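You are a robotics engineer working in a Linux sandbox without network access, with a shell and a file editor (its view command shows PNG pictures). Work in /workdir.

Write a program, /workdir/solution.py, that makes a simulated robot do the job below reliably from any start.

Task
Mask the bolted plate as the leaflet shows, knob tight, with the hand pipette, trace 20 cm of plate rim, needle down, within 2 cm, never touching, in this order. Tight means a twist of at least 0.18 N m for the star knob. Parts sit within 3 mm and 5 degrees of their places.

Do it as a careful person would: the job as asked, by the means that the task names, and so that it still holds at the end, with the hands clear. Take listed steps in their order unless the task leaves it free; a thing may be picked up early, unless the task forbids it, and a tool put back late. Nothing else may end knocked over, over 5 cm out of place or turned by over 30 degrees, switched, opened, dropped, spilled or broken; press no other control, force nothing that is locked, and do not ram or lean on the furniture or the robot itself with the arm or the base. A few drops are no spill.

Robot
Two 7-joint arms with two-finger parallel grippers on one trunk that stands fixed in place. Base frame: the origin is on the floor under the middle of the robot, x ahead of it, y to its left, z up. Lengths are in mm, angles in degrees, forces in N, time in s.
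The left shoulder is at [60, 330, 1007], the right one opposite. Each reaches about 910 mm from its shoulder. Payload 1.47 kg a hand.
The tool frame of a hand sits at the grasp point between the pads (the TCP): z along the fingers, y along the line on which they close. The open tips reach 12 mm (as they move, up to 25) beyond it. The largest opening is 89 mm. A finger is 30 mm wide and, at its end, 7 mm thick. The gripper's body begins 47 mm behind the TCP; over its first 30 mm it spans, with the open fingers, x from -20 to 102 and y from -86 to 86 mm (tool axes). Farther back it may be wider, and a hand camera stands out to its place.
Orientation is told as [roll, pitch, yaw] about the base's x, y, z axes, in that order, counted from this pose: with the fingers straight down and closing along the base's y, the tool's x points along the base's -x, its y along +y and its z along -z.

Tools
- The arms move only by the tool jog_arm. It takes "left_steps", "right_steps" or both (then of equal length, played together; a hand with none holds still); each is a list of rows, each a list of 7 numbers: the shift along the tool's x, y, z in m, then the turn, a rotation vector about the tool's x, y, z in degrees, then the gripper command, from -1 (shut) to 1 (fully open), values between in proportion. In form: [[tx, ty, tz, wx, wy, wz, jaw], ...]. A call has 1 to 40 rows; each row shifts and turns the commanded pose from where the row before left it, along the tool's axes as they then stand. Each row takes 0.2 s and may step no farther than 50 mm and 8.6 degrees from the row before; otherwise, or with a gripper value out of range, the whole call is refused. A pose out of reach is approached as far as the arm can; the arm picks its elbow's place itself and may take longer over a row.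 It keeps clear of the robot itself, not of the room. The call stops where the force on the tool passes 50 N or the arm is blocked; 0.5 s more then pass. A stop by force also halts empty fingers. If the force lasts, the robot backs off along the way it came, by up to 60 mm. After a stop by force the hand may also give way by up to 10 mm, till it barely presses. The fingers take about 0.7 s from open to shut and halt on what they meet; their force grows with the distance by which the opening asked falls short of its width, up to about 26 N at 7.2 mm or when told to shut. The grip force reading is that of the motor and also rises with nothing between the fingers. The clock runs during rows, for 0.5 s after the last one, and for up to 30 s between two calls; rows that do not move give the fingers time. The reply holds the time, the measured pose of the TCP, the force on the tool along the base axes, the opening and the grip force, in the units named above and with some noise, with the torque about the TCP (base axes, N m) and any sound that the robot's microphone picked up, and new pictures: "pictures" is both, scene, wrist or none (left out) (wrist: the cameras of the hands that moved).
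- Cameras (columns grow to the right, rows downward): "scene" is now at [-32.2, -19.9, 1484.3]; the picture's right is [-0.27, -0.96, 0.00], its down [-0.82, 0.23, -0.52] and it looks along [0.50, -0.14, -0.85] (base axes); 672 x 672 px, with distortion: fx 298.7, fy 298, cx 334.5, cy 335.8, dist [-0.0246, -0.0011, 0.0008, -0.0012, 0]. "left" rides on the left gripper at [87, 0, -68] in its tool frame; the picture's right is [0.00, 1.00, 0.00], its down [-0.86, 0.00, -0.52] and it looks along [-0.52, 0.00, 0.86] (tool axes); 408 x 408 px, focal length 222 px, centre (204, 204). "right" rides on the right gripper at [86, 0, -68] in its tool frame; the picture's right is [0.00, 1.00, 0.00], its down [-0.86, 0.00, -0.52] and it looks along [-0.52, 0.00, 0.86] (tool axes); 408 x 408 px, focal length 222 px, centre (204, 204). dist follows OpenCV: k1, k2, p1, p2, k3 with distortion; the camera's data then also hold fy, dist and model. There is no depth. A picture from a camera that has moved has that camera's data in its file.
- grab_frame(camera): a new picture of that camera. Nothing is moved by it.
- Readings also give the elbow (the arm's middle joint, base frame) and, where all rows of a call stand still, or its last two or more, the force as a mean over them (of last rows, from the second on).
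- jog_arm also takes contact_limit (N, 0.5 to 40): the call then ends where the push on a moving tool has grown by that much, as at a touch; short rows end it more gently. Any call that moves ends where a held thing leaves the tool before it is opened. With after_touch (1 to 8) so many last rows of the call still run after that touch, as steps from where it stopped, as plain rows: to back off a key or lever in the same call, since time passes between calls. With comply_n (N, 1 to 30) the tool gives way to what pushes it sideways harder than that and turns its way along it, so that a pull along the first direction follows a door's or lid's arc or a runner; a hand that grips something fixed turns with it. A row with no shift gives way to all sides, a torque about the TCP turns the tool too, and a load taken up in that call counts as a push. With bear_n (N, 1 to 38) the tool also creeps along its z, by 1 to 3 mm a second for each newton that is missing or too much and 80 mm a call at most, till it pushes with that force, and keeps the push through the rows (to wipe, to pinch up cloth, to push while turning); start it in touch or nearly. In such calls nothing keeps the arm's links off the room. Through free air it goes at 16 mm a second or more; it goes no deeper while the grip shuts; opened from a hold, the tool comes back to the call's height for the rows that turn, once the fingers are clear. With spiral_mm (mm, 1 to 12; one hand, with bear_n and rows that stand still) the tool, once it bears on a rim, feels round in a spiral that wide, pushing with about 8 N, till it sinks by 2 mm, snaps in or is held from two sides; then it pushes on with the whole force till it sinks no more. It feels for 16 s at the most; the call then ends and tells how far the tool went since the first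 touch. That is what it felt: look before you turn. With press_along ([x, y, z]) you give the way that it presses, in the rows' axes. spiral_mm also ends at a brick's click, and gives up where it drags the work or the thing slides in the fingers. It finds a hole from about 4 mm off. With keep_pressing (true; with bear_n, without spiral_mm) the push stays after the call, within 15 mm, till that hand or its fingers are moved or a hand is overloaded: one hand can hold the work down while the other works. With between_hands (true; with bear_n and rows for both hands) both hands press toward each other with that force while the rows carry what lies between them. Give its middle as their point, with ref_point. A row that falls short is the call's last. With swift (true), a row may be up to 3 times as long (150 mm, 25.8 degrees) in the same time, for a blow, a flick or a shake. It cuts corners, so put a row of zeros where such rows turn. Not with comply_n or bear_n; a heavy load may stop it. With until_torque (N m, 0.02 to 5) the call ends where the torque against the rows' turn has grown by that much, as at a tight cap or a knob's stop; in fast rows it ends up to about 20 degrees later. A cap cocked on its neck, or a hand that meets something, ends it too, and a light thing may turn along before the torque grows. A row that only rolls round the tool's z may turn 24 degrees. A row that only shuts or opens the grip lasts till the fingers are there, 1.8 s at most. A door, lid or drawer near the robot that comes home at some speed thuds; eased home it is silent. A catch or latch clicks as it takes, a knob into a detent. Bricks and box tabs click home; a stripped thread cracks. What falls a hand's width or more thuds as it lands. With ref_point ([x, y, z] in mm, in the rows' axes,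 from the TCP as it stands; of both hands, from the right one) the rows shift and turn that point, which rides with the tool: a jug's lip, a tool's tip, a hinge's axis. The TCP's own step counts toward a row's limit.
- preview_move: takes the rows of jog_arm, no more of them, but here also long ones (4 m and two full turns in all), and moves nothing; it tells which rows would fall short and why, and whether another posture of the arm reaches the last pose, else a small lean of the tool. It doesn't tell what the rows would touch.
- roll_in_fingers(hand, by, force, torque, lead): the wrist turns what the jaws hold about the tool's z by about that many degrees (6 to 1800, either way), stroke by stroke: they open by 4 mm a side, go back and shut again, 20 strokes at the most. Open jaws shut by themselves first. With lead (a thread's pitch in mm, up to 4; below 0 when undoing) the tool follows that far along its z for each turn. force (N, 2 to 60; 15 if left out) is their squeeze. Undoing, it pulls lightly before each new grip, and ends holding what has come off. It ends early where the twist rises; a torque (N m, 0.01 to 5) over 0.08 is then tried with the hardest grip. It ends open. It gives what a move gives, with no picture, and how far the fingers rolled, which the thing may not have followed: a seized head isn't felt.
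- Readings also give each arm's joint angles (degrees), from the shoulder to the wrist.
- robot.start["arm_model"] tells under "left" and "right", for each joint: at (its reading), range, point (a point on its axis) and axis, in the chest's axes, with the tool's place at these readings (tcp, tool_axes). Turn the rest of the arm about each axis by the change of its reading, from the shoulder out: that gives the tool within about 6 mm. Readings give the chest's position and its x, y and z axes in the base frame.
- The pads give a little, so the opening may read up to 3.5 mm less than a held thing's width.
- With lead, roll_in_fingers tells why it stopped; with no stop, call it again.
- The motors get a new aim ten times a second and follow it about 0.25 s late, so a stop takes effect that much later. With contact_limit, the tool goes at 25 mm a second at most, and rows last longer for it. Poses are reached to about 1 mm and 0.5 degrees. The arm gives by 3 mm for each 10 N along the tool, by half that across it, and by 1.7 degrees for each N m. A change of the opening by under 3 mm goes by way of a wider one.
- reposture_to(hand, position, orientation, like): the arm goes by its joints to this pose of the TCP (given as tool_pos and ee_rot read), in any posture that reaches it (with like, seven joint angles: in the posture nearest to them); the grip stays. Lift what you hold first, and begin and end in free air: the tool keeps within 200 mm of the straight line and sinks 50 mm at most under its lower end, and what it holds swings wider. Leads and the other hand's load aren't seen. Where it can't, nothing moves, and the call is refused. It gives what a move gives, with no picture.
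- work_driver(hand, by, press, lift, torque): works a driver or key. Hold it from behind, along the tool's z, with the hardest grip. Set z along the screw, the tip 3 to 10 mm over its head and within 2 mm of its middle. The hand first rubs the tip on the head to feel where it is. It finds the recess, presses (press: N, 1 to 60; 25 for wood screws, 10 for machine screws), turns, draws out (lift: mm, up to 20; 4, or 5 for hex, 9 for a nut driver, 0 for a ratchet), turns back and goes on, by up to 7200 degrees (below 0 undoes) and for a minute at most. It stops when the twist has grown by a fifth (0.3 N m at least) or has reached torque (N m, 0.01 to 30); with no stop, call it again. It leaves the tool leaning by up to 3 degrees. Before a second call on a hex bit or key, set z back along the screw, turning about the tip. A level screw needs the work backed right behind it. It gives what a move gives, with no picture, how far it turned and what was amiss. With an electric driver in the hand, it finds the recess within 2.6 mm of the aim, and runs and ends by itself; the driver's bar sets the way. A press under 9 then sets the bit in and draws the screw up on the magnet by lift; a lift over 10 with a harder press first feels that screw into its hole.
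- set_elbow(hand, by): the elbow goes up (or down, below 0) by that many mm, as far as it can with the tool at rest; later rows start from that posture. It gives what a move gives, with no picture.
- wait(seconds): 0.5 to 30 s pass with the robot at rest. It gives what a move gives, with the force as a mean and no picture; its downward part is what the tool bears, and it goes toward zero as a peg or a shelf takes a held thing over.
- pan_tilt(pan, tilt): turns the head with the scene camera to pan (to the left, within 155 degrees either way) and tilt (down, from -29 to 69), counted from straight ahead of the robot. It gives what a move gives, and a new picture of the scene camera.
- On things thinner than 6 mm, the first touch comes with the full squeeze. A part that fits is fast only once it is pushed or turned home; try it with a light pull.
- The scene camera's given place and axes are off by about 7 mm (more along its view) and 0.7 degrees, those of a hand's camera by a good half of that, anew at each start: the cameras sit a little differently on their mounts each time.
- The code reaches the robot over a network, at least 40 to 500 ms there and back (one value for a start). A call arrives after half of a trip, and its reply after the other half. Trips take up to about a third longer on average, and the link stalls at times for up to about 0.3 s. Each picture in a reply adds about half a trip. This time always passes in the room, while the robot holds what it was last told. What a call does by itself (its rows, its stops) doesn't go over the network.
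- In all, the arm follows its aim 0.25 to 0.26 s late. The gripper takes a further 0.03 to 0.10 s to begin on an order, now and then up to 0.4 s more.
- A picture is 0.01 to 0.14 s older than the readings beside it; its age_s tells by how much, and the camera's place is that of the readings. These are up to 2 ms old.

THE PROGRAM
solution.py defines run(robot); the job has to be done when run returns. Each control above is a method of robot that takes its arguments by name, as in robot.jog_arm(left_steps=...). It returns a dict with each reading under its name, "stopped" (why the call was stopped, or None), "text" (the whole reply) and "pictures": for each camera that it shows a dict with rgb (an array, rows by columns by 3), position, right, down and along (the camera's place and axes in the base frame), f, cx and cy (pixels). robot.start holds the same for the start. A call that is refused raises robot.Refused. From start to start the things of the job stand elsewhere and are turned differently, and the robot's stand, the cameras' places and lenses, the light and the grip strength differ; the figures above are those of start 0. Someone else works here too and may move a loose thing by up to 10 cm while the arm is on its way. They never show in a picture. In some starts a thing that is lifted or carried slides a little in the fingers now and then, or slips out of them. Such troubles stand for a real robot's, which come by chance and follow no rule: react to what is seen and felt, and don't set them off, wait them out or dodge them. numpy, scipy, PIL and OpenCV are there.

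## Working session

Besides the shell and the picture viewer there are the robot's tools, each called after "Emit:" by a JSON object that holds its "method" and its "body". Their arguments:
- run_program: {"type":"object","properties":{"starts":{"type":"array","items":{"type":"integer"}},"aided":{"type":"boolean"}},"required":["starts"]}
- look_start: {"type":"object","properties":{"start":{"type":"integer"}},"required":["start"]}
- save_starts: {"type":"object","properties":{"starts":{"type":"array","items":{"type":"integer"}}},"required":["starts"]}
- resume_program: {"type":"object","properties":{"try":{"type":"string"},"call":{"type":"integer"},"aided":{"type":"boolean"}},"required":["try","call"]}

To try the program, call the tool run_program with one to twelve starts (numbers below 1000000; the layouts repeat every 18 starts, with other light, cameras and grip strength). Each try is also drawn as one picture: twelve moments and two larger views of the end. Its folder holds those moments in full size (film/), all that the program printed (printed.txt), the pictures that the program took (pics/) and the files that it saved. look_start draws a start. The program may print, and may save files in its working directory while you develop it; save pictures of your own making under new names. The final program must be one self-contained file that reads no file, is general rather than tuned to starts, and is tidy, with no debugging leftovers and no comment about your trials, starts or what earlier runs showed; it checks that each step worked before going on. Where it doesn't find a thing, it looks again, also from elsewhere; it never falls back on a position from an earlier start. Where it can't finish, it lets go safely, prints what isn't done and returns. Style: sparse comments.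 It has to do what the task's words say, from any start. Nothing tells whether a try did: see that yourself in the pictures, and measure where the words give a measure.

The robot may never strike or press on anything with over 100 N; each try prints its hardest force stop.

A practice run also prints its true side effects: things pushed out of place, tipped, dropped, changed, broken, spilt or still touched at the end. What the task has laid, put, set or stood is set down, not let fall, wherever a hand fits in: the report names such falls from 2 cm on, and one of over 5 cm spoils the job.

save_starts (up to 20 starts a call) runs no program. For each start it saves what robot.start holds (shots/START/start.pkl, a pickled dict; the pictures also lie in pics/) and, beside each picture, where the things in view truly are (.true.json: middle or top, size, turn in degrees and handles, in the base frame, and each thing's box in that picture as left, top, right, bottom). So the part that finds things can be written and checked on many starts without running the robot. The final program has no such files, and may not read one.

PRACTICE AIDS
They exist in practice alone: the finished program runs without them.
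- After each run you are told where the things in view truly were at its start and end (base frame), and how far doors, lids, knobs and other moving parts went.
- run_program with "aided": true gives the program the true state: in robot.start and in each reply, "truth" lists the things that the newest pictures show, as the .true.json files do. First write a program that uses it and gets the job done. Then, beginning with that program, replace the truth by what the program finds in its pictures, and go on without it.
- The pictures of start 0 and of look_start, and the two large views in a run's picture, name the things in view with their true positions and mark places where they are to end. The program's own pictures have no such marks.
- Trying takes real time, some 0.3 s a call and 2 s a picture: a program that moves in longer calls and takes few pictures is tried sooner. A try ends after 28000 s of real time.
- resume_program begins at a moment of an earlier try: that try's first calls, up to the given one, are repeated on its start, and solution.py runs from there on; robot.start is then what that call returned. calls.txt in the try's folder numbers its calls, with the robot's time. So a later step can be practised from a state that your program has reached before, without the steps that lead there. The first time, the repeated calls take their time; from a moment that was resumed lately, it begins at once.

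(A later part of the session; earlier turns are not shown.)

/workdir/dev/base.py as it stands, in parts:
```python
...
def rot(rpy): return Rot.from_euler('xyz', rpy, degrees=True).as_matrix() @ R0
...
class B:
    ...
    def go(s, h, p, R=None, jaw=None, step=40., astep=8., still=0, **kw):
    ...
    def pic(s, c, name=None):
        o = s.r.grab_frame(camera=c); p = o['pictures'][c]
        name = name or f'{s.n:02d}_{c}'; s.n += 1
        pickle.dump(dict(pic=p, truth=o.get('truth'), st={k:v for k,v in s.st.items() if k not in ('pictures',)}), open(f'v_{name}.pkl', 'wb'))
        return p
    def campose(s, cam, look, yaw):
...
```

```bash
cd /workdir; ls runs/002_start0 runs/002_start0/*/ | head -70; head -c 1500 runs/002_start0/printed.txt; cat runs/002_start0/calls.txt | cut -c1-200
```

```text
runs/002_start0:
calls.txt
film
film.png
pics
printed.txt
solution.py
v_00_left.pkl
v_01_left.pkl
v_02_left.pkl
v_03_left.pkl
v_04_left.pkl
v_05_left.pkl
v_06_left.pkl

runs/002_start0/film/:
00_0s.png
01_0s.png
02_4s.png
03_4s.png
04_11s.png
05_11s.png
06_17s.png
07_17s.png
08_23s.png
09_23s.png
10_26s.png
11_26s.png

runs/002_start0/pics/:
000_left.json
000_left.png
000_right.json
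000_right.png
000_scene.json
000_scene.png
002_scene.json
002_scene.png
004_left.json
004_left.png
007_left.json
007_left.png
009_left.json
009_left.png
012_left.json
012_left.png
014_left.json
014_left.png
017_left.json
017_left.png
019_left.json
019_left.png
['Refused', 'start']
right go [ 400 -400 1080] None -> [400.2, -399.6, 1078.7] [0.2, 0.0, 0.0] F [-0.2, -0.1, 0.7] gap 88.9 q [31.2, -31.5, -31.9, 122.5, -15.9, 85.1, -175.4] t 2.6
time_s: 2.6
left_tool_pos: [471.6, 425.5, 1021.5]
left_ee_rot: [0.0, 0.0, 0.0]
left_force: [-0.2, 0.3, 0.3]
left_torque: [0.0, -0.01, 0.02]
left_finger_gap: 89.0
left_grasp_force: 0.1
left_joint angles: [-38.1, -11.7, 22.9, 119.3, 4.8, 71.5, 162.9]
left_elbow: [63.0, 308.1, 1303.4]
right_tool_pos: [400.2, -399.6, 1078.7]
right_ee_rot: [0.2, 0.0, 0.0]
right_force: [-0.2, -0.1, 0.7]
right_torque: [-0.02, 0.01, 0.0]
right_finger_gap: 88.9
right_grasp_force: 0.0
right_joint angles: [31.2, -31.5, -31.9, 122.5, -15.9, 85.1, -175.4]
right_elbow: [-25.6, -412.5, 1278.5]
right joints allow a turn about the tool's z of: [360.0, -60.0]
chest position: [0.1, 0.2, 1007.2]
chest axes: [[1.0, 0.0, 0.0], [0.0, 1.0, -0.0001], [0.0, 0.0001, 1.0]]
head pan, tilt: [-15.9, 58.5]
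dict_keys(['stopped', 'text', 'time_s', 'left_tool_pos', 'left_ee_rot', 'left_force', 'left_torque', 'left_finger_gap', 'left_grasp_force', 'left_joint angles', 'left_elbow', 'right_tool_pos', 'right_ee_rot', 'right_force', 'right_torque', 'right_finger_gap', 'right_grasp_force', 'right_joint angles', 'right_elbow', "right joints allow a turn about the tool's z of", 'chest position', 'chest axes', 'head pan, tilt', 'truth', 'pictures'])
time_s: 4.3
left_tool_pos: [471.6, 425.3, 1021.5]
left_ee_rot: [0.0, 0.0, 0.0]
left_force: [-0.2, -0.2, 0.2]
1 2.6 s jog_arm
2 4.3 s pan_tilt
3 7.1 s jog_arm
4 7.5 s grab_frame
5 10.6 s jog_arm
6 11.0 s grab_frame
7 13.7 s jog_arm
8 14.2 s grab_frame
9 17.0 s jog_arm
10 17.4 s grab_frame
11 20.9 s jog_arm
12 21.3 s grab_frame
13 23.2 s jog_arm
14 23.6 s grab_frame
15 25.5 s jog_arm
16 25.9 s grab_frame
```

```bash
cd /workdir; cat > dev/mont.py <<'EOF'
import sys, pickle, glob, numpy as np, cv2
from PIL import Image
def load(f):
    if f.endswith('.pkl'): return pickle.load(open(f,'rb'))['pic']['rgb']
    return np.array(Image.open(f).convert('RGB'))
def mont(ims, cols, scale=1, out='dev/o.png', labels=None):
    ims=[cv2.resize(np.ascontiguousarray(i),None,fx=scale,fy=scale,interpolation=cv2.INTER_CUBIC if scale>1 else cv2.INTER_AREA) for i in ims]
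    h=max(i.shape[0] for i in ims); w=max(i.shape[1] for i in ims)
    W=np.zeros((h*((len(ims)+cols-1)//cols),w*cols,3),np.uint8)
    for k,i in enumerate(ims):
        if labels: cv2.putText(i,str(labels[k]),(3,14),0,0.5,(255,255,0),1)
        W[k//cols*h:k//cols*h+i.shape[0],k%cols*w:k%cols*w+i.shape[1]]=i
    Image.fromarray(W).save(out)
if __name__=='__main__':
    cols=int(sys.argv[1]); sc=float(sys.argv[2]); r=sys.argv[3]=='r'
    fs=sys.argv[4:]
    mont([load(f)[::-1,::-1] if r else load(f) for f in fs],cols,sc,labels=[f.split('/')[-1][:-4] for f in fs])
EOF
python3 dev/mont.py 3 1.5 r runs/002_start0/v_0[1-6]*.pkl; cp dev/o.png dev/o2.png; python3 dev/mont.py 1 2.5 r runs/002_start0/v_00*
```

```text
(no output)
```

View /workdir/dev/o.png

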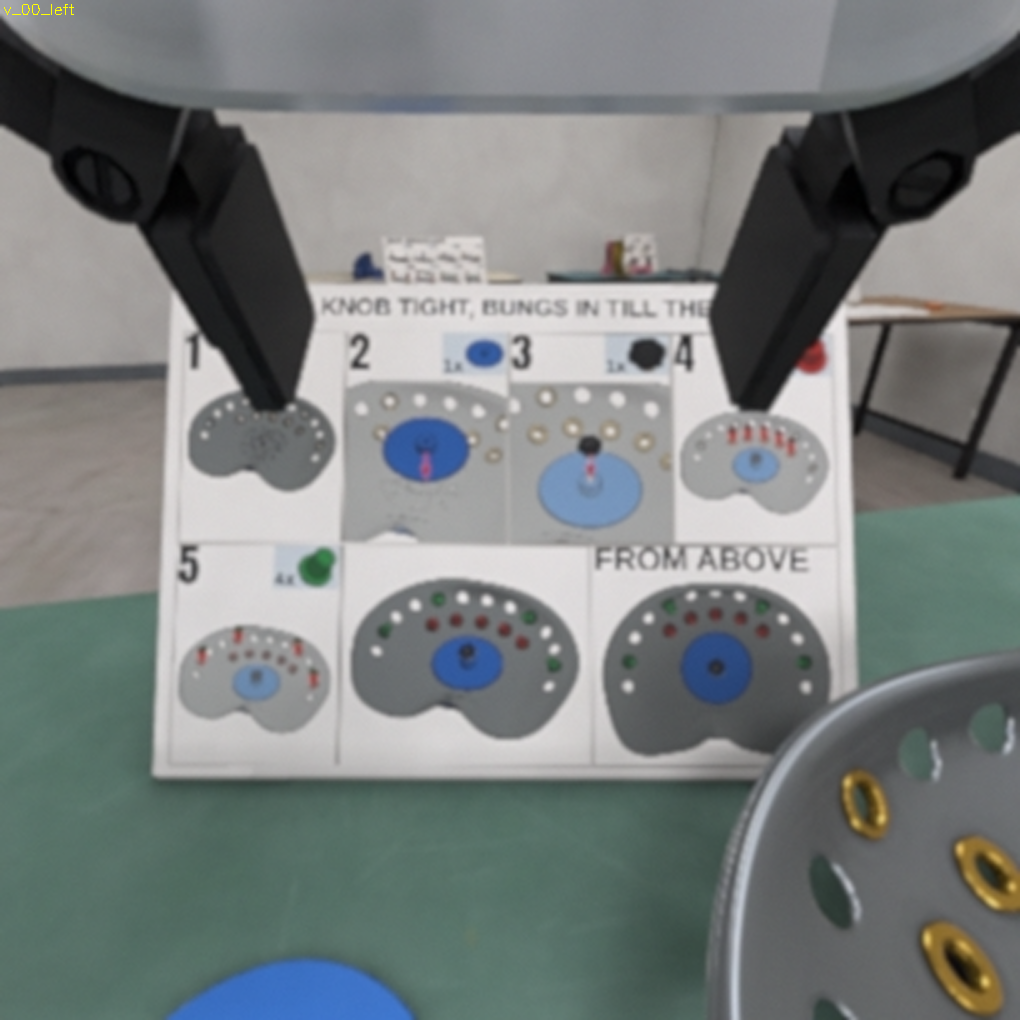

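View /workdir/dev/o2.png

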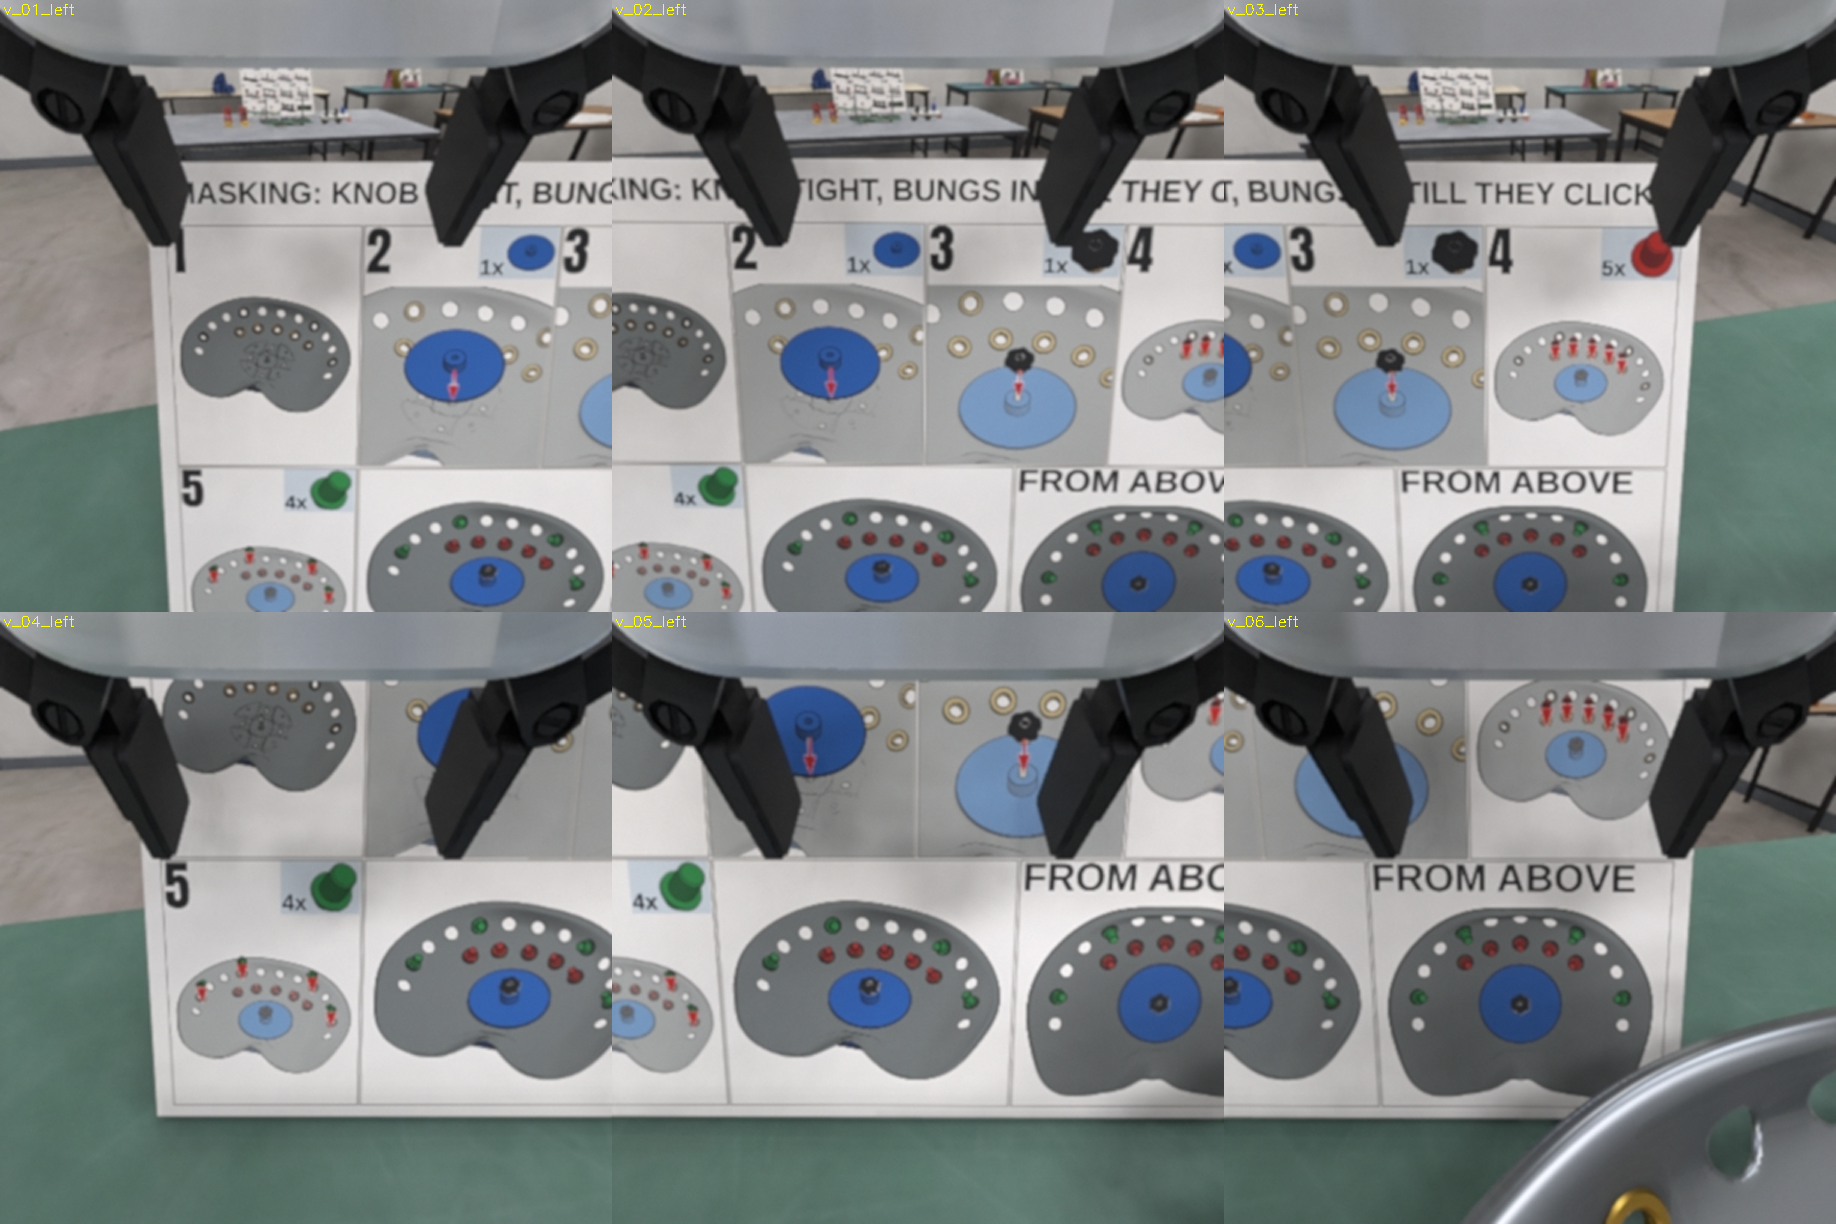

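```bash
cd /workdir; cat > dev/e2.py <<'EOF'
def run(robot):
    b = B(robot)
    def view(h, cam, look, yaw, name):
        p, R = b.campose(np.array(cam,float), look, yaw)
        b.go(h, p, R, still=2); b.pic(h, name)
    b.go('left', [400,450,1050])
    c = np.array([413,-150,770.])
    k=0
    for cam, look, yaw in [([413,-150,1130],[413,-150,770],0),([330,-150,1060],[450,-150,770],0),([400,-150,980],[460,-150,770],0),
                      ([380,-250,1000],[460,-280,770],0),([380,-50,1000],[460,-20,770],0),([300,-50,1000],[330,-20,770],0),([300,-250,1000],[330,-280,770],0),
                      ([413,-250,1080],[413,-130,770],60),([413,-250,1000],[413,-50,770],90),([480,-200,1000],[413,-50,770],120),
                      ([413,-150,1100],[413,-150,770],90),([413,-150,1100],[413,-150,770],0),
                      ([413,-50,1080],[413,-170,770],-60),([413,-50,1000],[413,-250,770],-90),([413,-150,1100],[413,-150,770],-90),([413,-150,1100],[413,-150,770],0),
                      ([330,-150,900],[410,-150,770],0),([400,-150,920],[520,-150,790],0)]:
        view('right', cam, look, yaw, f'p{k:02d}'); k+=1
    b.go('right',[400,-300,1020],rot([0,0,0]))
    k=0
    for cam, look, yaw in [([340,-520,1050],[380,-520,750],0),([343,-444,930],[343,-444,750],0),([343,-520,880],[343,-444,750],90),([343,-444,950],[343,-444,750],0),
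                           ([416,-610,900],[416,-610,750],0),([330,-610,860],[416,-610,750],0),([290,-610,810],[416,-610,750],0)]:
        view('right', cam, look, yaw, f'k{k:02d}'); k+=1
    b.go('right',[400,-500,1020],rot([0,0,0]))
    k=0
    for cam, look, yaw in [([350,230,1050],[400,230,750],0),([319,235,930],[319,235,750],0),([220,235,880],[319,235,750],0),([495,219,930],[495,219,750],0),
                           ([400,219,880],[495,219,750],0),([319,380,950],[319,235,760],-90),([319,380,840],[319,255,760],-90)]:
        view('left', cam, look, yaw, f'b{k:02d}'); k+=1
EOF
cat dev/base.py dev/e2.py > solution.py; cat > dev/sh.sh <<'EOF'
#!/bin/bash
cat dev/base.py dev/$1.py > solution.py
EOF
chmod +x dev/sh.sh
```

```text
(no output)
```

Emit:
{"method": "run_program", "body": {"starts": [0], "aided": true}}

```text
start 0: the program ran to its end; ended at 104 s after 67 calls; force stops 0; side effects: none; picture: runs/003_start0/film.png
truly, at the start (base frame, mm): masking disc middle [495.0, 219.0, 751.0], turned -85.0 degrees; star knob middle [416.0, -610.0, 752.0], turned -111.0 degrees; masking bung middle [270.0, 282.0, 762.0], turned -89.0 degrees; masking bung middle [271.0, 234.0, 762.0], turned -89.0 degrees; masking bung middle [272.0, 186.0, 762.0], turned -89.0 degrees; masking bung middle [318.0, 283.0, 762.0], turned -89.0 degrees; masking bung middle [319.0, 235.0, 762.0], turned -89.0 degrees; masking bung middle [320.0, 187.0, 762.0], turned -89.0 degrees; masking bung middle [366.0, 285.0, 762.0], turned -89.0 degrees; masking bung middle [367.0, 237.0, 762.0], turned -89.0 degrees; masking bung middle [368.0, 189.0, 762.0], turned -89.0 degrees; hand pipette middle [343.0, -444.0, 757.0], turned -90.0 degrees; bolted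 seat plate middle [413.0, -150.0, 791.0], turned -90.0 degrees; plug rack middle [319.0, 235.0, 748.0], turned -89.0 degrees; leaflet middle [732.0, 76.0, 873.0], turned -102.0 degrees
truly, at the end (base frame, mm): masking disc middle [495.0, 219.0, 751.0], turned -85.0 degrees; star knob middle [416.0, -610.0, 752.0], turned -111.0 degrees; masking bung middle [270.0, 282.0, 762.0], turned -89.0 degrees; masking bung middle [271.0, 234.0, 762.0], turned -89.0 degrees; masking bung middle [272.0, 186.0, 762.0], turned -89.0 degrees; masking bung middle [318.0, 283.0, 762.0], turned -89.0 degrees; masking bung middle [319.0, 235.0, 762.0], turned -89.0 degrees; masking bung middle [320.0, 187.0, 762.0], turned -89.0 degrees; masking bung middle [366.0, 285.0, 762.0], turned -89.0 degrees; masking bung middle [367.0, 237.0, 762.0], turned -89.0 degrees; masking bung middle [368.0, 189.0, 762.0], turned -89.0 degrees; hand pipette middle [343.0, -444.0, 757.0], turned -90.0 degrees; bolted seat plate middle [413.0, -150.0, 791.0], turned -90.0 degrees; plug rack middle [319.0, 235.0, 748.0], turned -89.0 degrees; leaflet middle [732.0, 76.0, 873.0], turned -102.0 degrees
-69.0, 144.5, -143.1] t 61.0
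right go [ 382.3 -444.   826.8] [ 0.  31.1  0. ] -> [381.0, -443.7, 827.3] [-0.1, 31.3, -0.1] F [-1.0, -0.9, -1.3] gap 88.9 q [96.1, -96.4, -77.8, 118.1, -68.4, 128.6, -136.5] t 63.8
right go [ 343.  -434.   810.8] [ 0.   0.8 90. ] -> [363.7, -438.1, 820.2] [6.4, 16.6, 43.9] F [1.3, 0.3, 0.6] gap 88.9 q [91.5, -115.8, -68.8, 136.4, -85.6, 139.1, -175.4] t 66.6
right go [ 382.3 -444.   846.8] [ 0.  31.1  0. ] -> [382.8, -443.6, 847.6] [-0.1, 31.3, -0.1] F [0.2, 0.3, 0.4] gap 88.9 q [97.1, -94.7, -75.7, 116.9, -65.9, 129.7, -136.0] t 69.7
right go [ 455.3 -610.   796.8] [ 0.  31.1  0. ] -> [454.9, -611.6, 797.0] [-0.1, 31.3, -0.1] F [-0.3, 0.1, -0.6] gap 88.9 q [102.1, -92.4, -81.8, 87.7, -86.7, 128.9, -168.1] t 72.7
right go [ 424.5 -610.   802.9] [ 0.  -6.9  0. ] -> [425.3, -609.1, 802.3] [0.1, -6.9, 0.0] F [-0.1, 0.1, 0.2] gap 88.9 q [63.5, -97.9, -82.0, 128.5, -92.6, 94.4, -168.9] t 75.7
right go [ 400.1 -610.   801.1] [  0.  -33.4   0. ] -> [401.8, -610.0, 800.9] [-0.4, -32.1, 0.1] F [1.0, 0.5, -0.2] gap 88.9 q [41.6, -69.6, -101.5, 143.9, -89.7, 34.9, -175.2] t 78.6
right go [ 400 -500 1020] [0. 0. 0.] -> [398.7, -500.4, 1019.8] [0.3, -0.3, 0.1] F [0.1, 0.5, -0.3] gap 88.9 q [55.6, -51.9, -58.0, 124.2, -41.6, 89.4, -169.0] t 81.7
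left go [405.7 230.  954.7] [ 0.  21.7  0. ] -> [404.7, 231.2, 955.5] [-0.1, 21.8, -0.2] F [-0.1, 0.2, 0.3] gap 89.0 q [-73.3, -20.8, 78.5, 119.7, 20.5, 88.1, 175.3] t 84.2
left go [358.3 235.  826.8] [ 0.  31.1  0. ] -> [358.8, 235.3, 826.5] [0.1, 30.9, 0.3] F [0.6, 0.0, 0.0] gap 89.0 q [-91.5, -38.3, 99.2, 129.8, 36.9, 83.6, 161.5] t 87.3
left go [313.8 235.  821.7] [ 0.  -6.2  0. ] -> [313.5, 234.9, 821.9] [0.1, -6.2, 0.1] F [-0.7, -0.5, -0.3] gap 89.0 q [-27.8, -48.2, 61.9, 168.1, 55.8, 48.6, 163.9] t 90.7
left go [534.3 219.  826.8] [ 0.  31.1  0. ] -> [534.7, 217.7, 826.5] [-0.2, 31.3, -0.2] F [-1.4, 0.6, 0.2] gap 89.0 q [-131.1, -53.8, 123.4, 83.9, 39.1, 98.1, 166.0] t 93.8
left go [492.6 219.  819.9] [ 0. -5.  0.] -> [492.7, 219.7, 819.5] [0.1, -4.9, -0.1] F [1.1, 0.2, -0.8] gap 89.0 q [-88.1, -32.3, 102.6, 134.1, 46.8, 43.0, 161.5] t 96.7
left go [319.  286.1 891.8] [  0.   -6.2 -90. ] -> [318.5, 285.3, 891.3] [0.4, -6.2, -90.0] F [-0.8, -0.5, -0.2] gap 89.0 q [-28.4, -45.5, 33.3, 162.0, 33.4, 62.8, 69.5] t 101.1
left go [319.  271.9 817.5] [  0.  -26.2 -90. ] -> [318.0, 272.2, 817.8] [-0.3, -26.0, -89.8] F [0.1, -1.1, -1.1] gap 89.0 q [-27.0, -23.2, 24.9, 166.3, 49.6, 49.6, 48.0] t 103.6
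```

```bash
cd /workdir; cut -c1-210 runs/003_start0/printed.txt | head -22; python3 dev/mont.py 5 1 r runs/003_start0/v_p*.pkl; cp dev/o.png dev/o2.png; python3 dev/mont.py 5 1 r runs/003_start0/v_[kb]*
```

```text
left go [ 400  450 1050] None -> [400.3, 450.0, 1048.8] [0.0, -0.1, 0.0] F [0.3, -0.2, 0.3] gap 89.0 q [-39.2, -24.2, 16.1, 126.1, 6.8, 77.3, 154.0] t 1.4
right go [ 452.3 -150.  1026.8] [ 0.  31.1  0. ] -> [452.8, -150.2, 1027.9] [0.0, 31.0, 0.1] F [-0.5, 0.8, -0.5] gap 88.9 q [20.0, 16.3, -1.5, 85.9, 10.1, 107.2, -161.2] t 3.6
right go [ 405.8 -150.   979.7] [0.  8.7 0. ] -> [405.5, -149.8, 978.8] [0.1, 8.7, 0.1] F [-0.1, -0.3, -0.1] gap 88.9 q [23.7, -9.4, 1.5, 123.8, 4.2, 73.4, -156.3] t 6.2
right go [ 466.2 -150.   891.6] [ 0.  15.2  0. ] -> [465.6, -149.9, 891.0] [-0.2, 15.1, -0.3] F [-0.1, -0.7, -0.4] gap 88.9 q [21.5, 10.8, -0.2, 114.9, 5.8, 68.6, -161.2] t 8.7
right go [ 450.8 -262.6  916.2] [-6.8 11.7 -3.7] -> [451.3, -263.2, 916.7] [-6.7, 11.9, -3.5] F [0.1, -0.3, -0.2] gap 88.9 q [16.4, -0.2, -4.8, 124.1, -3.7, 69.4, -163.9] t 11.2
right go [450.8 -37.4 916.2] [ 6.8 11.7  3.7] -> [450.6, -36.9, 916.7] [6.6, 11.5, 3.7] F [-0.1, -0.2, 0.1] gap 88.9 q [25.7, 11.6, 6.8, 110.6, 11.0, 65.3, -155.9] t 14.5
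right go [352.2 -36.8 903.6] [ 8.  23.4  4.1] -> [352.2, -37.3, 903.5] [8.1, 23.7, 3.9] F [-0.4, -0.2, 0.2] gap 88.9 q [25.7, 5.6, 9.5, 121.2, 19.3, 70.7, -156.1] t 17.0
right go [ 352.2 -263.2  903.6] [-8.  23.4 -4.1] -> [352.1, -262.3, 903.2] [-7.9, 23.3, -4.1] F [0.8, 0.8, -0.3] gap 88.9 q [14.3, -7.6, -0.7, 134.8, -0.8, 77.3, -163.6] t 20.1
right go [ 431.6 -180.5  996.3] [10.1 12.1 65.5] -> [432.8, -179.9, 995.8] [10.3, 12.0, 65.7] F [0.6, -0.8, 0.2] gap 88.9 q [132.1, -67.0, -68.7, 106.0, -50.1, 113.9, -175.4] t 24.2
right go [ 413.  -152.6  947.9] [-0.  -9.9 90. ] -> [418.1, -160.7, 962.3] [3.8, -3.9, 82.2] F [0.6, 0.4, 0.3] gap 88.9 q [152.5, -115.7, -37.9, 121.8, -83.1, 142.4, -175.2] t 26.6
right go [ 439.5 -117.5  938.8] [ -2.8  -4.3 118.2] -> [416.9, -159.2, 962.5] [3.8, -3.7, 82.8] F [-0.5, 0.3, 0.2] gap 88.9 q [152.7, -115.5, -38.1, 121.8, -83.0, 142.3, -175.5] t 28.4
right go [ 413.  -110.7  996.8] [-0.  31.1 90. ] -> [413.5, -110.1, 996.5] [0.2, 31.0, 89.9] F [-0.2, -0.3, -1.2] gap 88.9 q [171.2, -87.2, -56.1, 97.5, -78.6, 154.1, -175.3] t 31.4
right go [ 452.3 -150.   996.8] [ 0.  31.1  0. ] -> [452.7, -150.3, 997.6] [0.1, 30.9, 0.1] F [-0.2, -0.4, 0.5] gap 88.9 q [153.4, -90.5, -56.6, 84.0, -57.2, 135.3, -100.0] t 35.7
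right go [ 431.6 -119.5  996.3] [-10.1  12.1 -65.5] -> [432.3, -119.2, 996.4] [-10.5, 12.0, -65.6] F [0.0, 0.1, -1.3] gap 88.9 q [141.2, -86.0, -59.7, 106.0, -59.1, 115.2, -36.1] t 39.5
right go [ 413.  -147.4  947.9] [  0.   -9.9 -90. ] -> [412.8, -148.0, 947.7] [0.1, -9.8, -90.3] F [-0.3, 0.0, 0.3] gap 88.9 q [135.4, -78.0, -64.8, 122.0, -67.1, 113.8, -7.0] t 42.5
right go [ 413.  -189.3  996.8] [  0.   31.1 -90. ] -> [412.4, -189.5, 996.6] [0.4, 31.1, -89.6] F [-0.4, -0.7, 1.0] gap 88.9 q [108.2, -102.7, -56.7, 134.9, -61.7, 93.7, -22.3] t 45.6
right go [ 452.3 -150.   996.8] [ 0.  31.1  0. ] -> [452.3, -149.3, 996.3] [-0.3, 31.3, 0.0] F [-0.3, -0.8, 0.0] gap 88.9 q [150.5, -85.1, -62.8, 84.5, -52.7, 130.6, -103.4] t 50.0
right go [ 417.6 -150.   832.7] [ 0.  -0.5  0. ] -> [417.5, -149.8, 832.7] [0.2, -0.5, -0.1] F [0.0, 0.8, 0.0] gap 88.9 q [125.8, -97.0, -75.8, 135.0, -85.4, 104.6, -99.5] t 53.0
right go [ 498.9 -150.   870.8] [  0.  -11.6   0. ] -> [499.5, -150.0, 870.6] [-0.1, -11.6, 0.0] F [0.3, 1.1, 1.5] gap 88.9 q [129.1, -92.9, -72.9, 127.6, -93.3, 102.5, -105.3] t 55.6
right go [ 400 -300 1020] [0. 0. 0.] -> [398.3, -299.8, 1020.9] [0.4, -0.2, 0.1] F [0.1, -0.4, -1.1] gap 88.9 q [111.4, -89.5, -46.3, 126.2, -60.2, 123.0, -113.2] t 58.5
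right go [ 392.6 -520.   952.9] [ 0.  23.5  0. ] -> [392.8, -520.8, 952.5] [-0.4, 23.8, -0.2] F [0.6, -0.1, 0.6] gap 88.9 q [98.9, -95.5, -56.4, 106.5, -69.0, 144.5, -143.1] t 61.0
right go [ 382.3 -444.   826.8] [ 0.  31.1  0. ] -> [381.0, -443.7, 827.3] [-0.1, 31.3, -0.1] F [-1.0, -0.9, -1.3] gap 88.9 q [96.1, -96.4, -77.8, 118.1, -68.4, 128.6, -136.5] t 63.8
```

View /workdir/dev/o2.png

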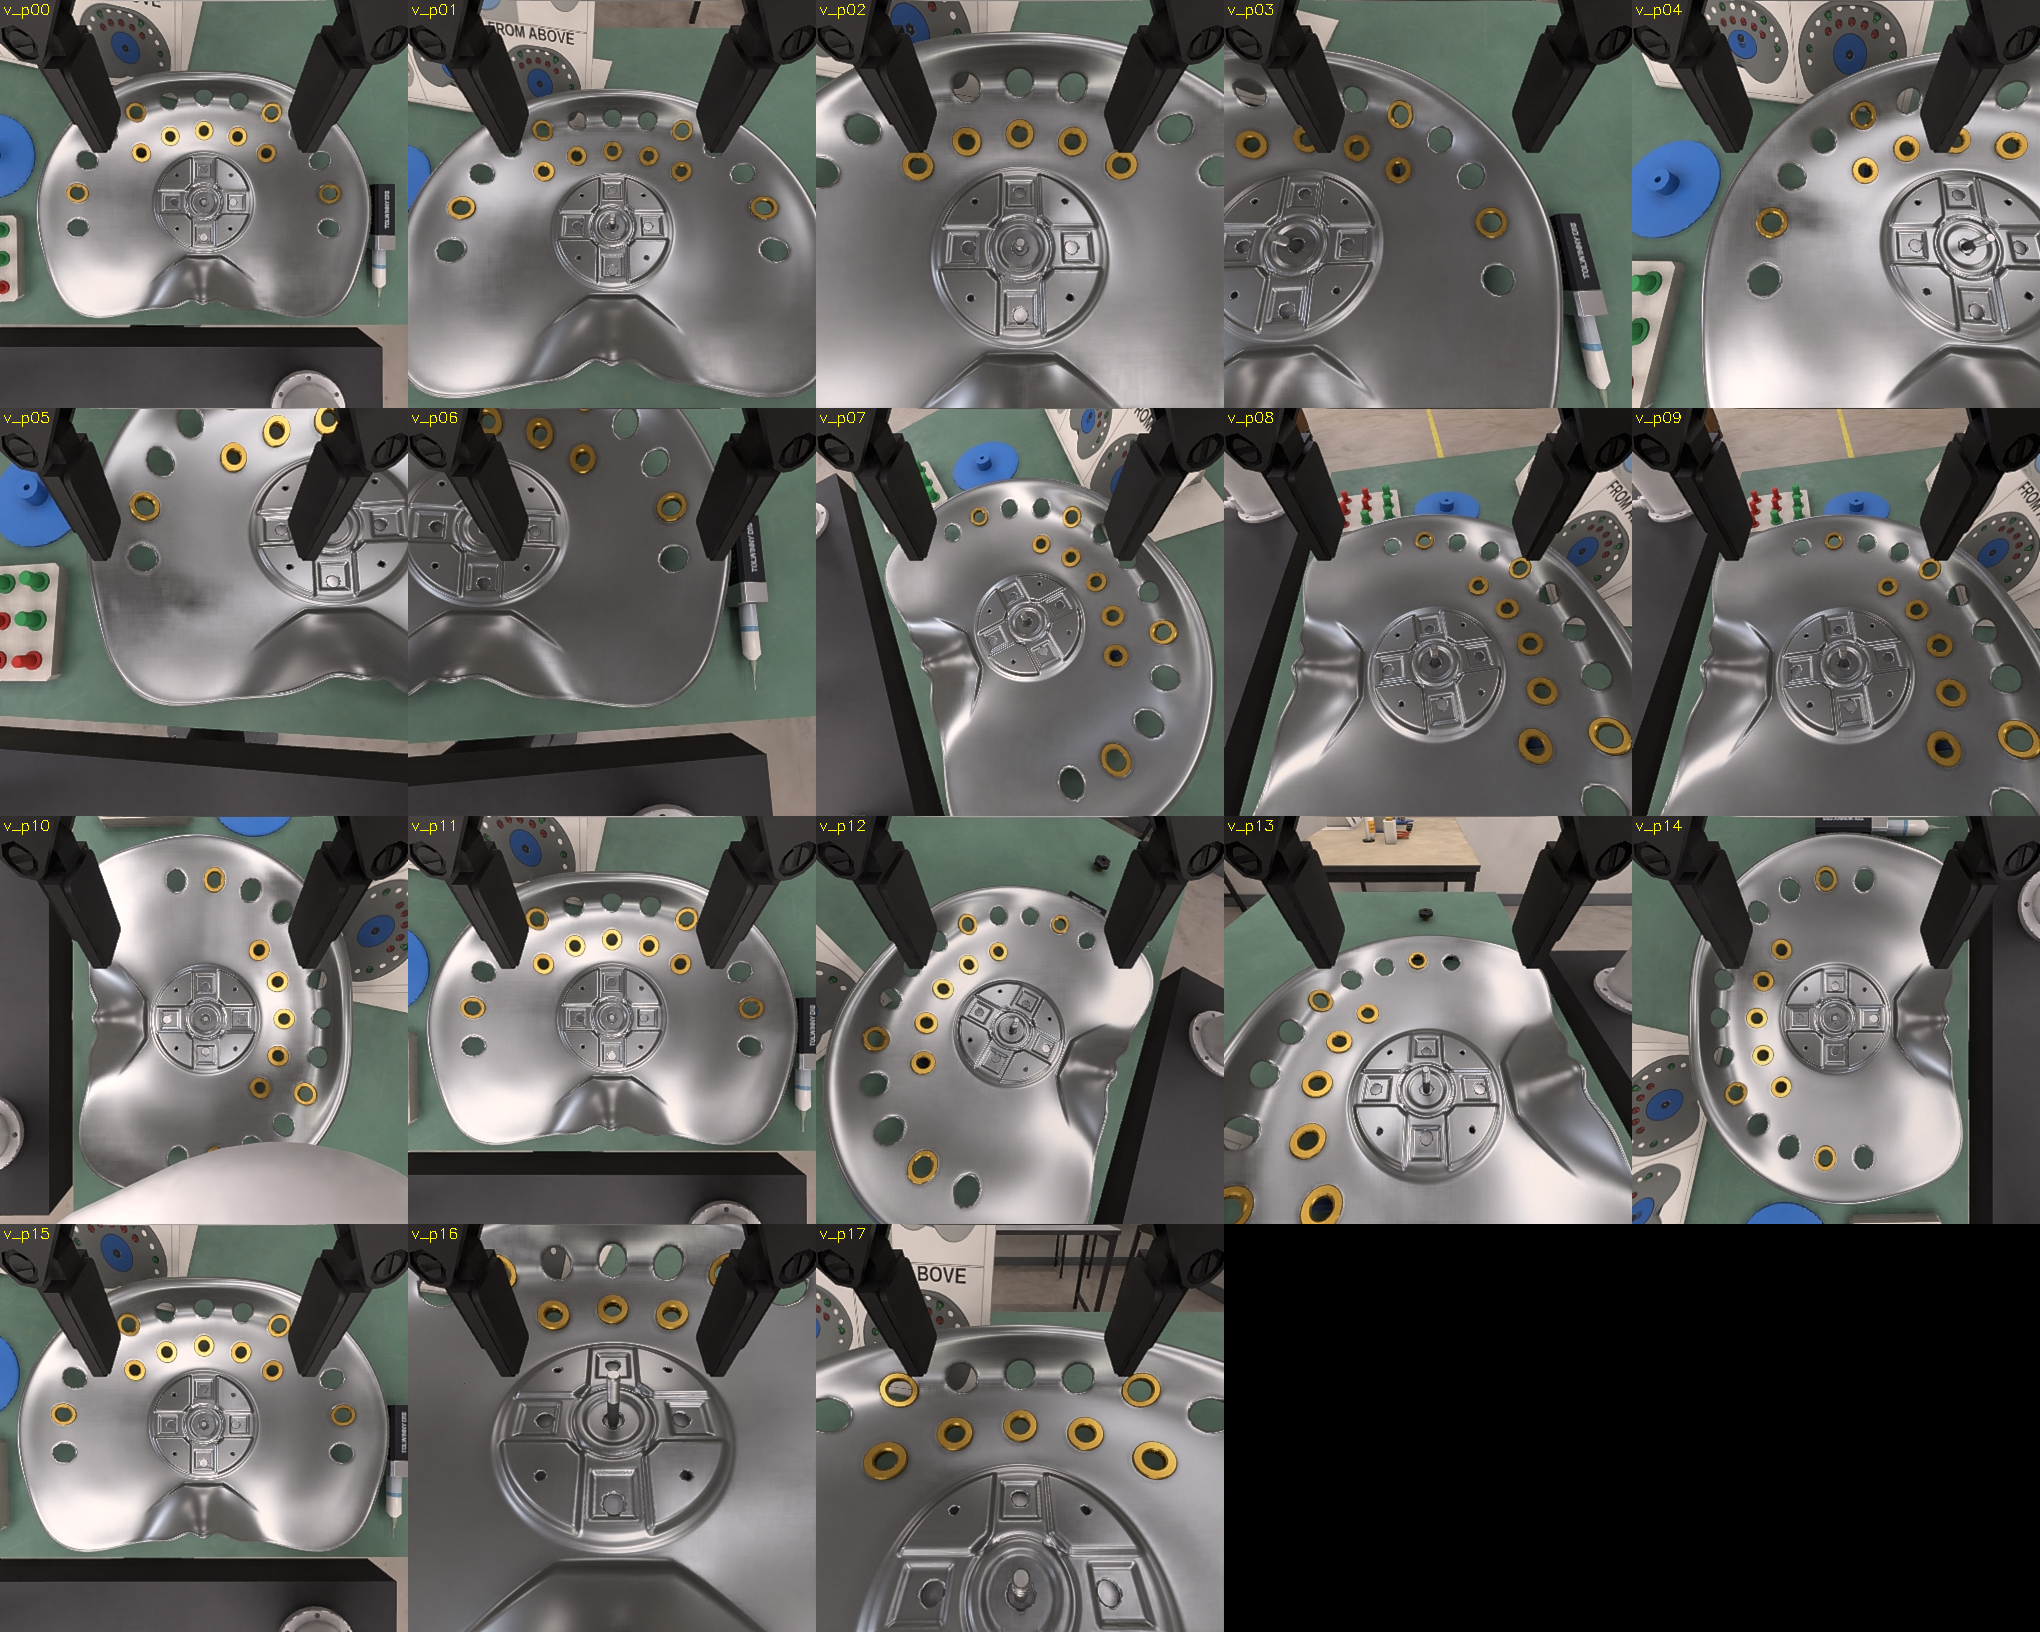

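View /workdir/dev/o.png

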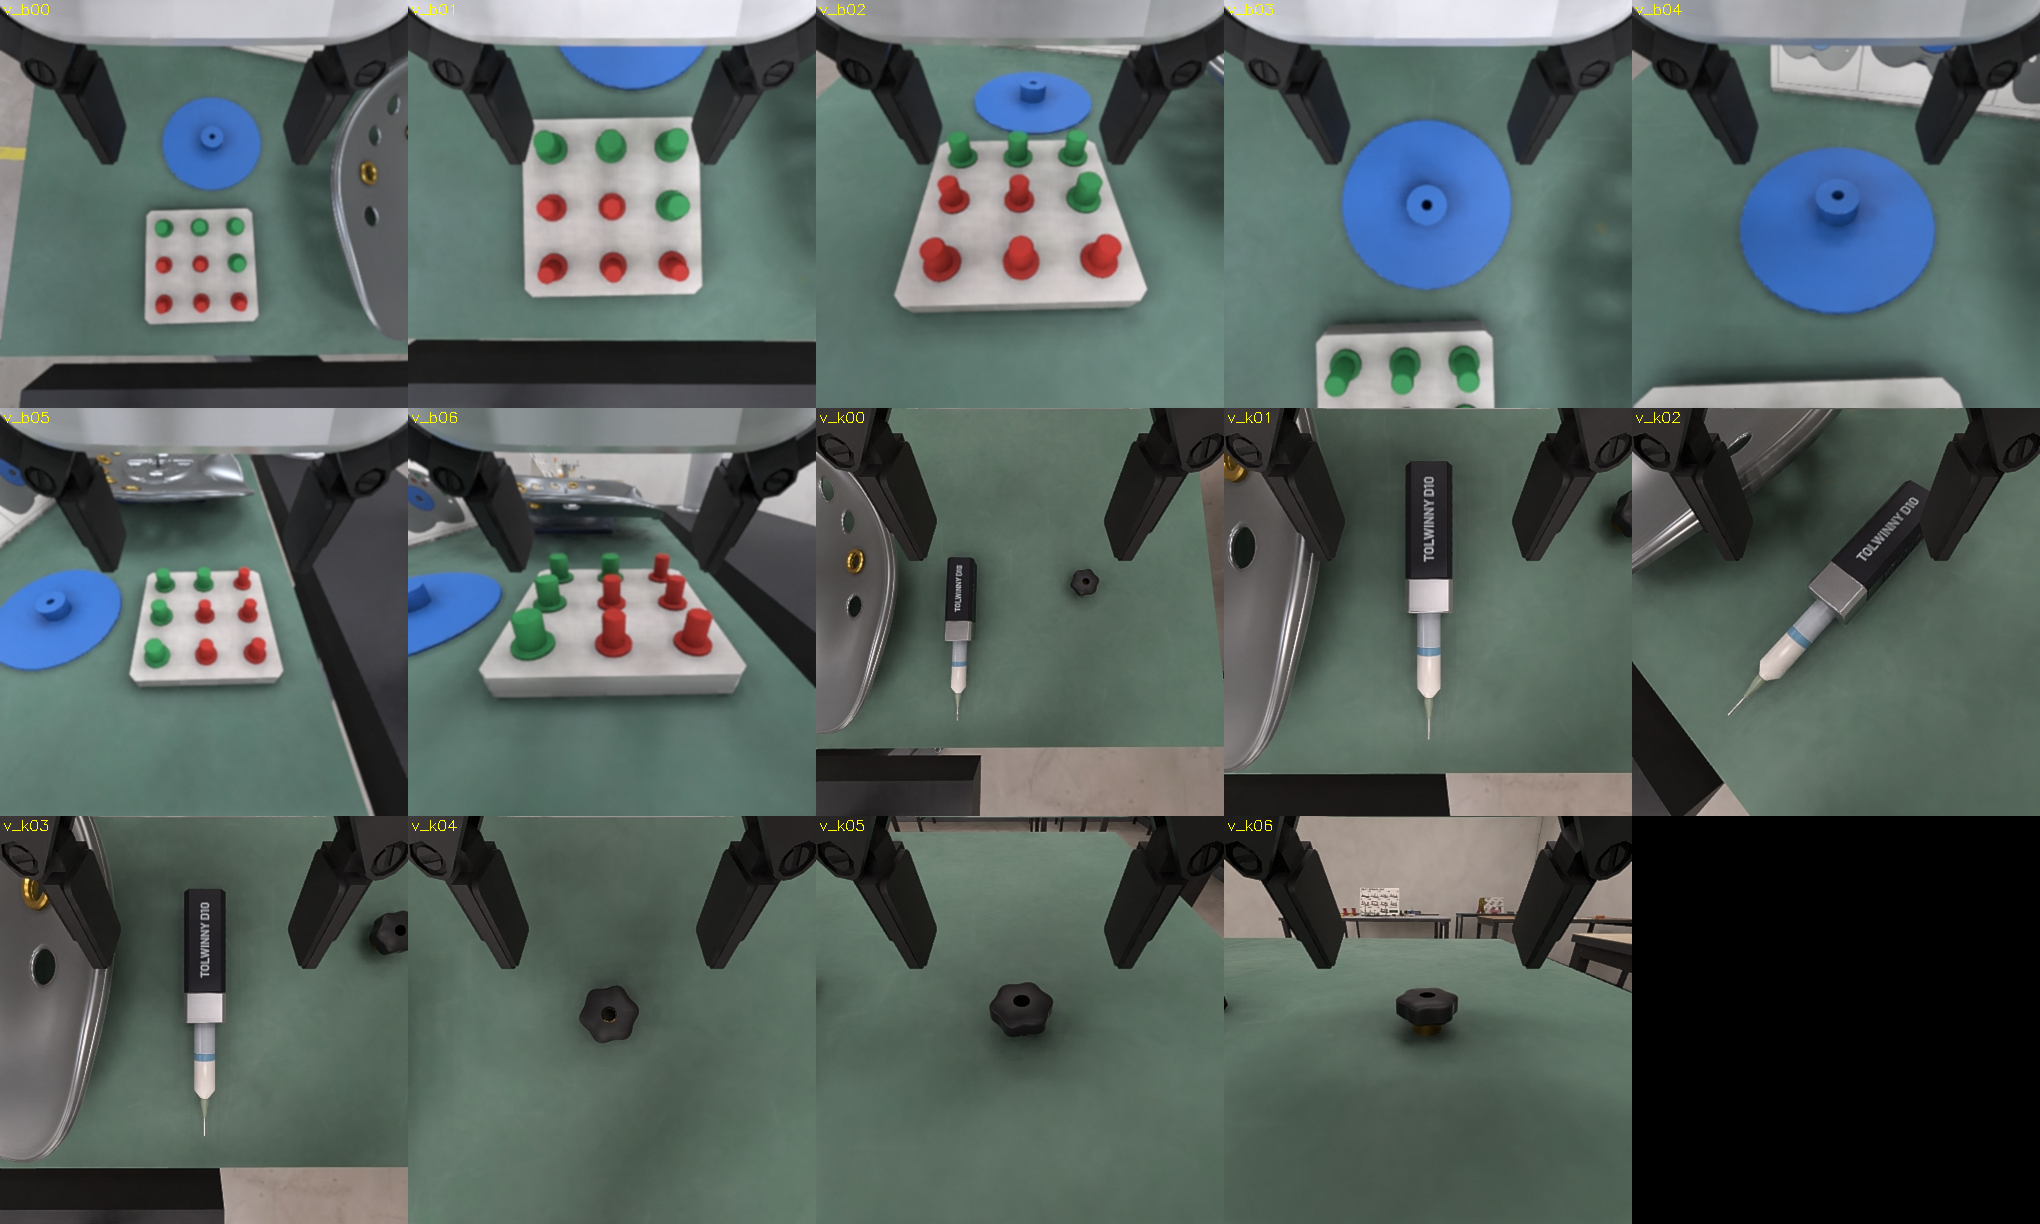

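```bash
cd /workdir; cat > dev/ba0.py <<'EOF'
import sys; sys.path.insert(0,'dev')
from base import *
import glob
from scipy.optimize import least_squares
from mont import mont
V=[pickle.load(open(f,'rb')) for f in sorted(glob.glob('runs/003_start0/v_p*.pkl'))]
def camRt(p): return np.column_stack([p['right'],p['down'],p['along']]), np.array(p['position'])
for v in V[:18:3]:
    Rc,t=camRt(v['pic']); R=rot(v['st']['right_ee_rot']); pp=np.array(v['st']['right_tool_pos'])
    print((R.T@(t-pp)).round(2), (R.T@Rc).round(4).tolist(), v['pic']['f'])
ims=[V[17]['pic']['rgb'][::-1,::-1][130:270,30:380], V[13]['pic']['rgb'][::-1,::-1][120:408,0:350],V[16]['pic']['rgb'][::-1,::-1][50:230,30:380]]
W=np.vstack(ims); mont([W],1,2.5)
EOF
python3 dev/ba0.py
```

```text
[ 86.87   0.57 -67.5 ] [[0.0007, -0.8557, -0.5175], [1.0, 0.0008, 0.0001], [0.0003, -0.5175, 0.8557]] 222.1
[ 87.12   0.38 -67.48] [[0.0004, -0.8562, -0.5166], [1.0, -0.0001, 0.0008], [-0.0006, -0.5167, 0.8562]] 222.1
[ 86.89   0.72 -67.63] [[0.0006, -0.8554, -0.5179], [1.0, -0.0001, 0.0012], [-0.0011, -0.518, 0.8554]] 222.1
[ 86.23   0.53 -67.72] [[-0.0004, -0.8552, -0.5182], [1.0001, -0.0003, -0.0002], [-0.0, -0.5184, 0.8553]] 222.1
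[ 87.    -0.21 -67.66] [[0.0014, -0.8566, -0.5161], [1.0, 0.0015, 0.0001], [0.0007, -0.5161, 0.8565]] 222.1
[ 87.04   0.15 -67.51] [[0.0007, -0.8561, -0.5169], [1.0, 0.0003, 0.0009], [-0.0006, -0.5169, 0.8561]] 222.1
```

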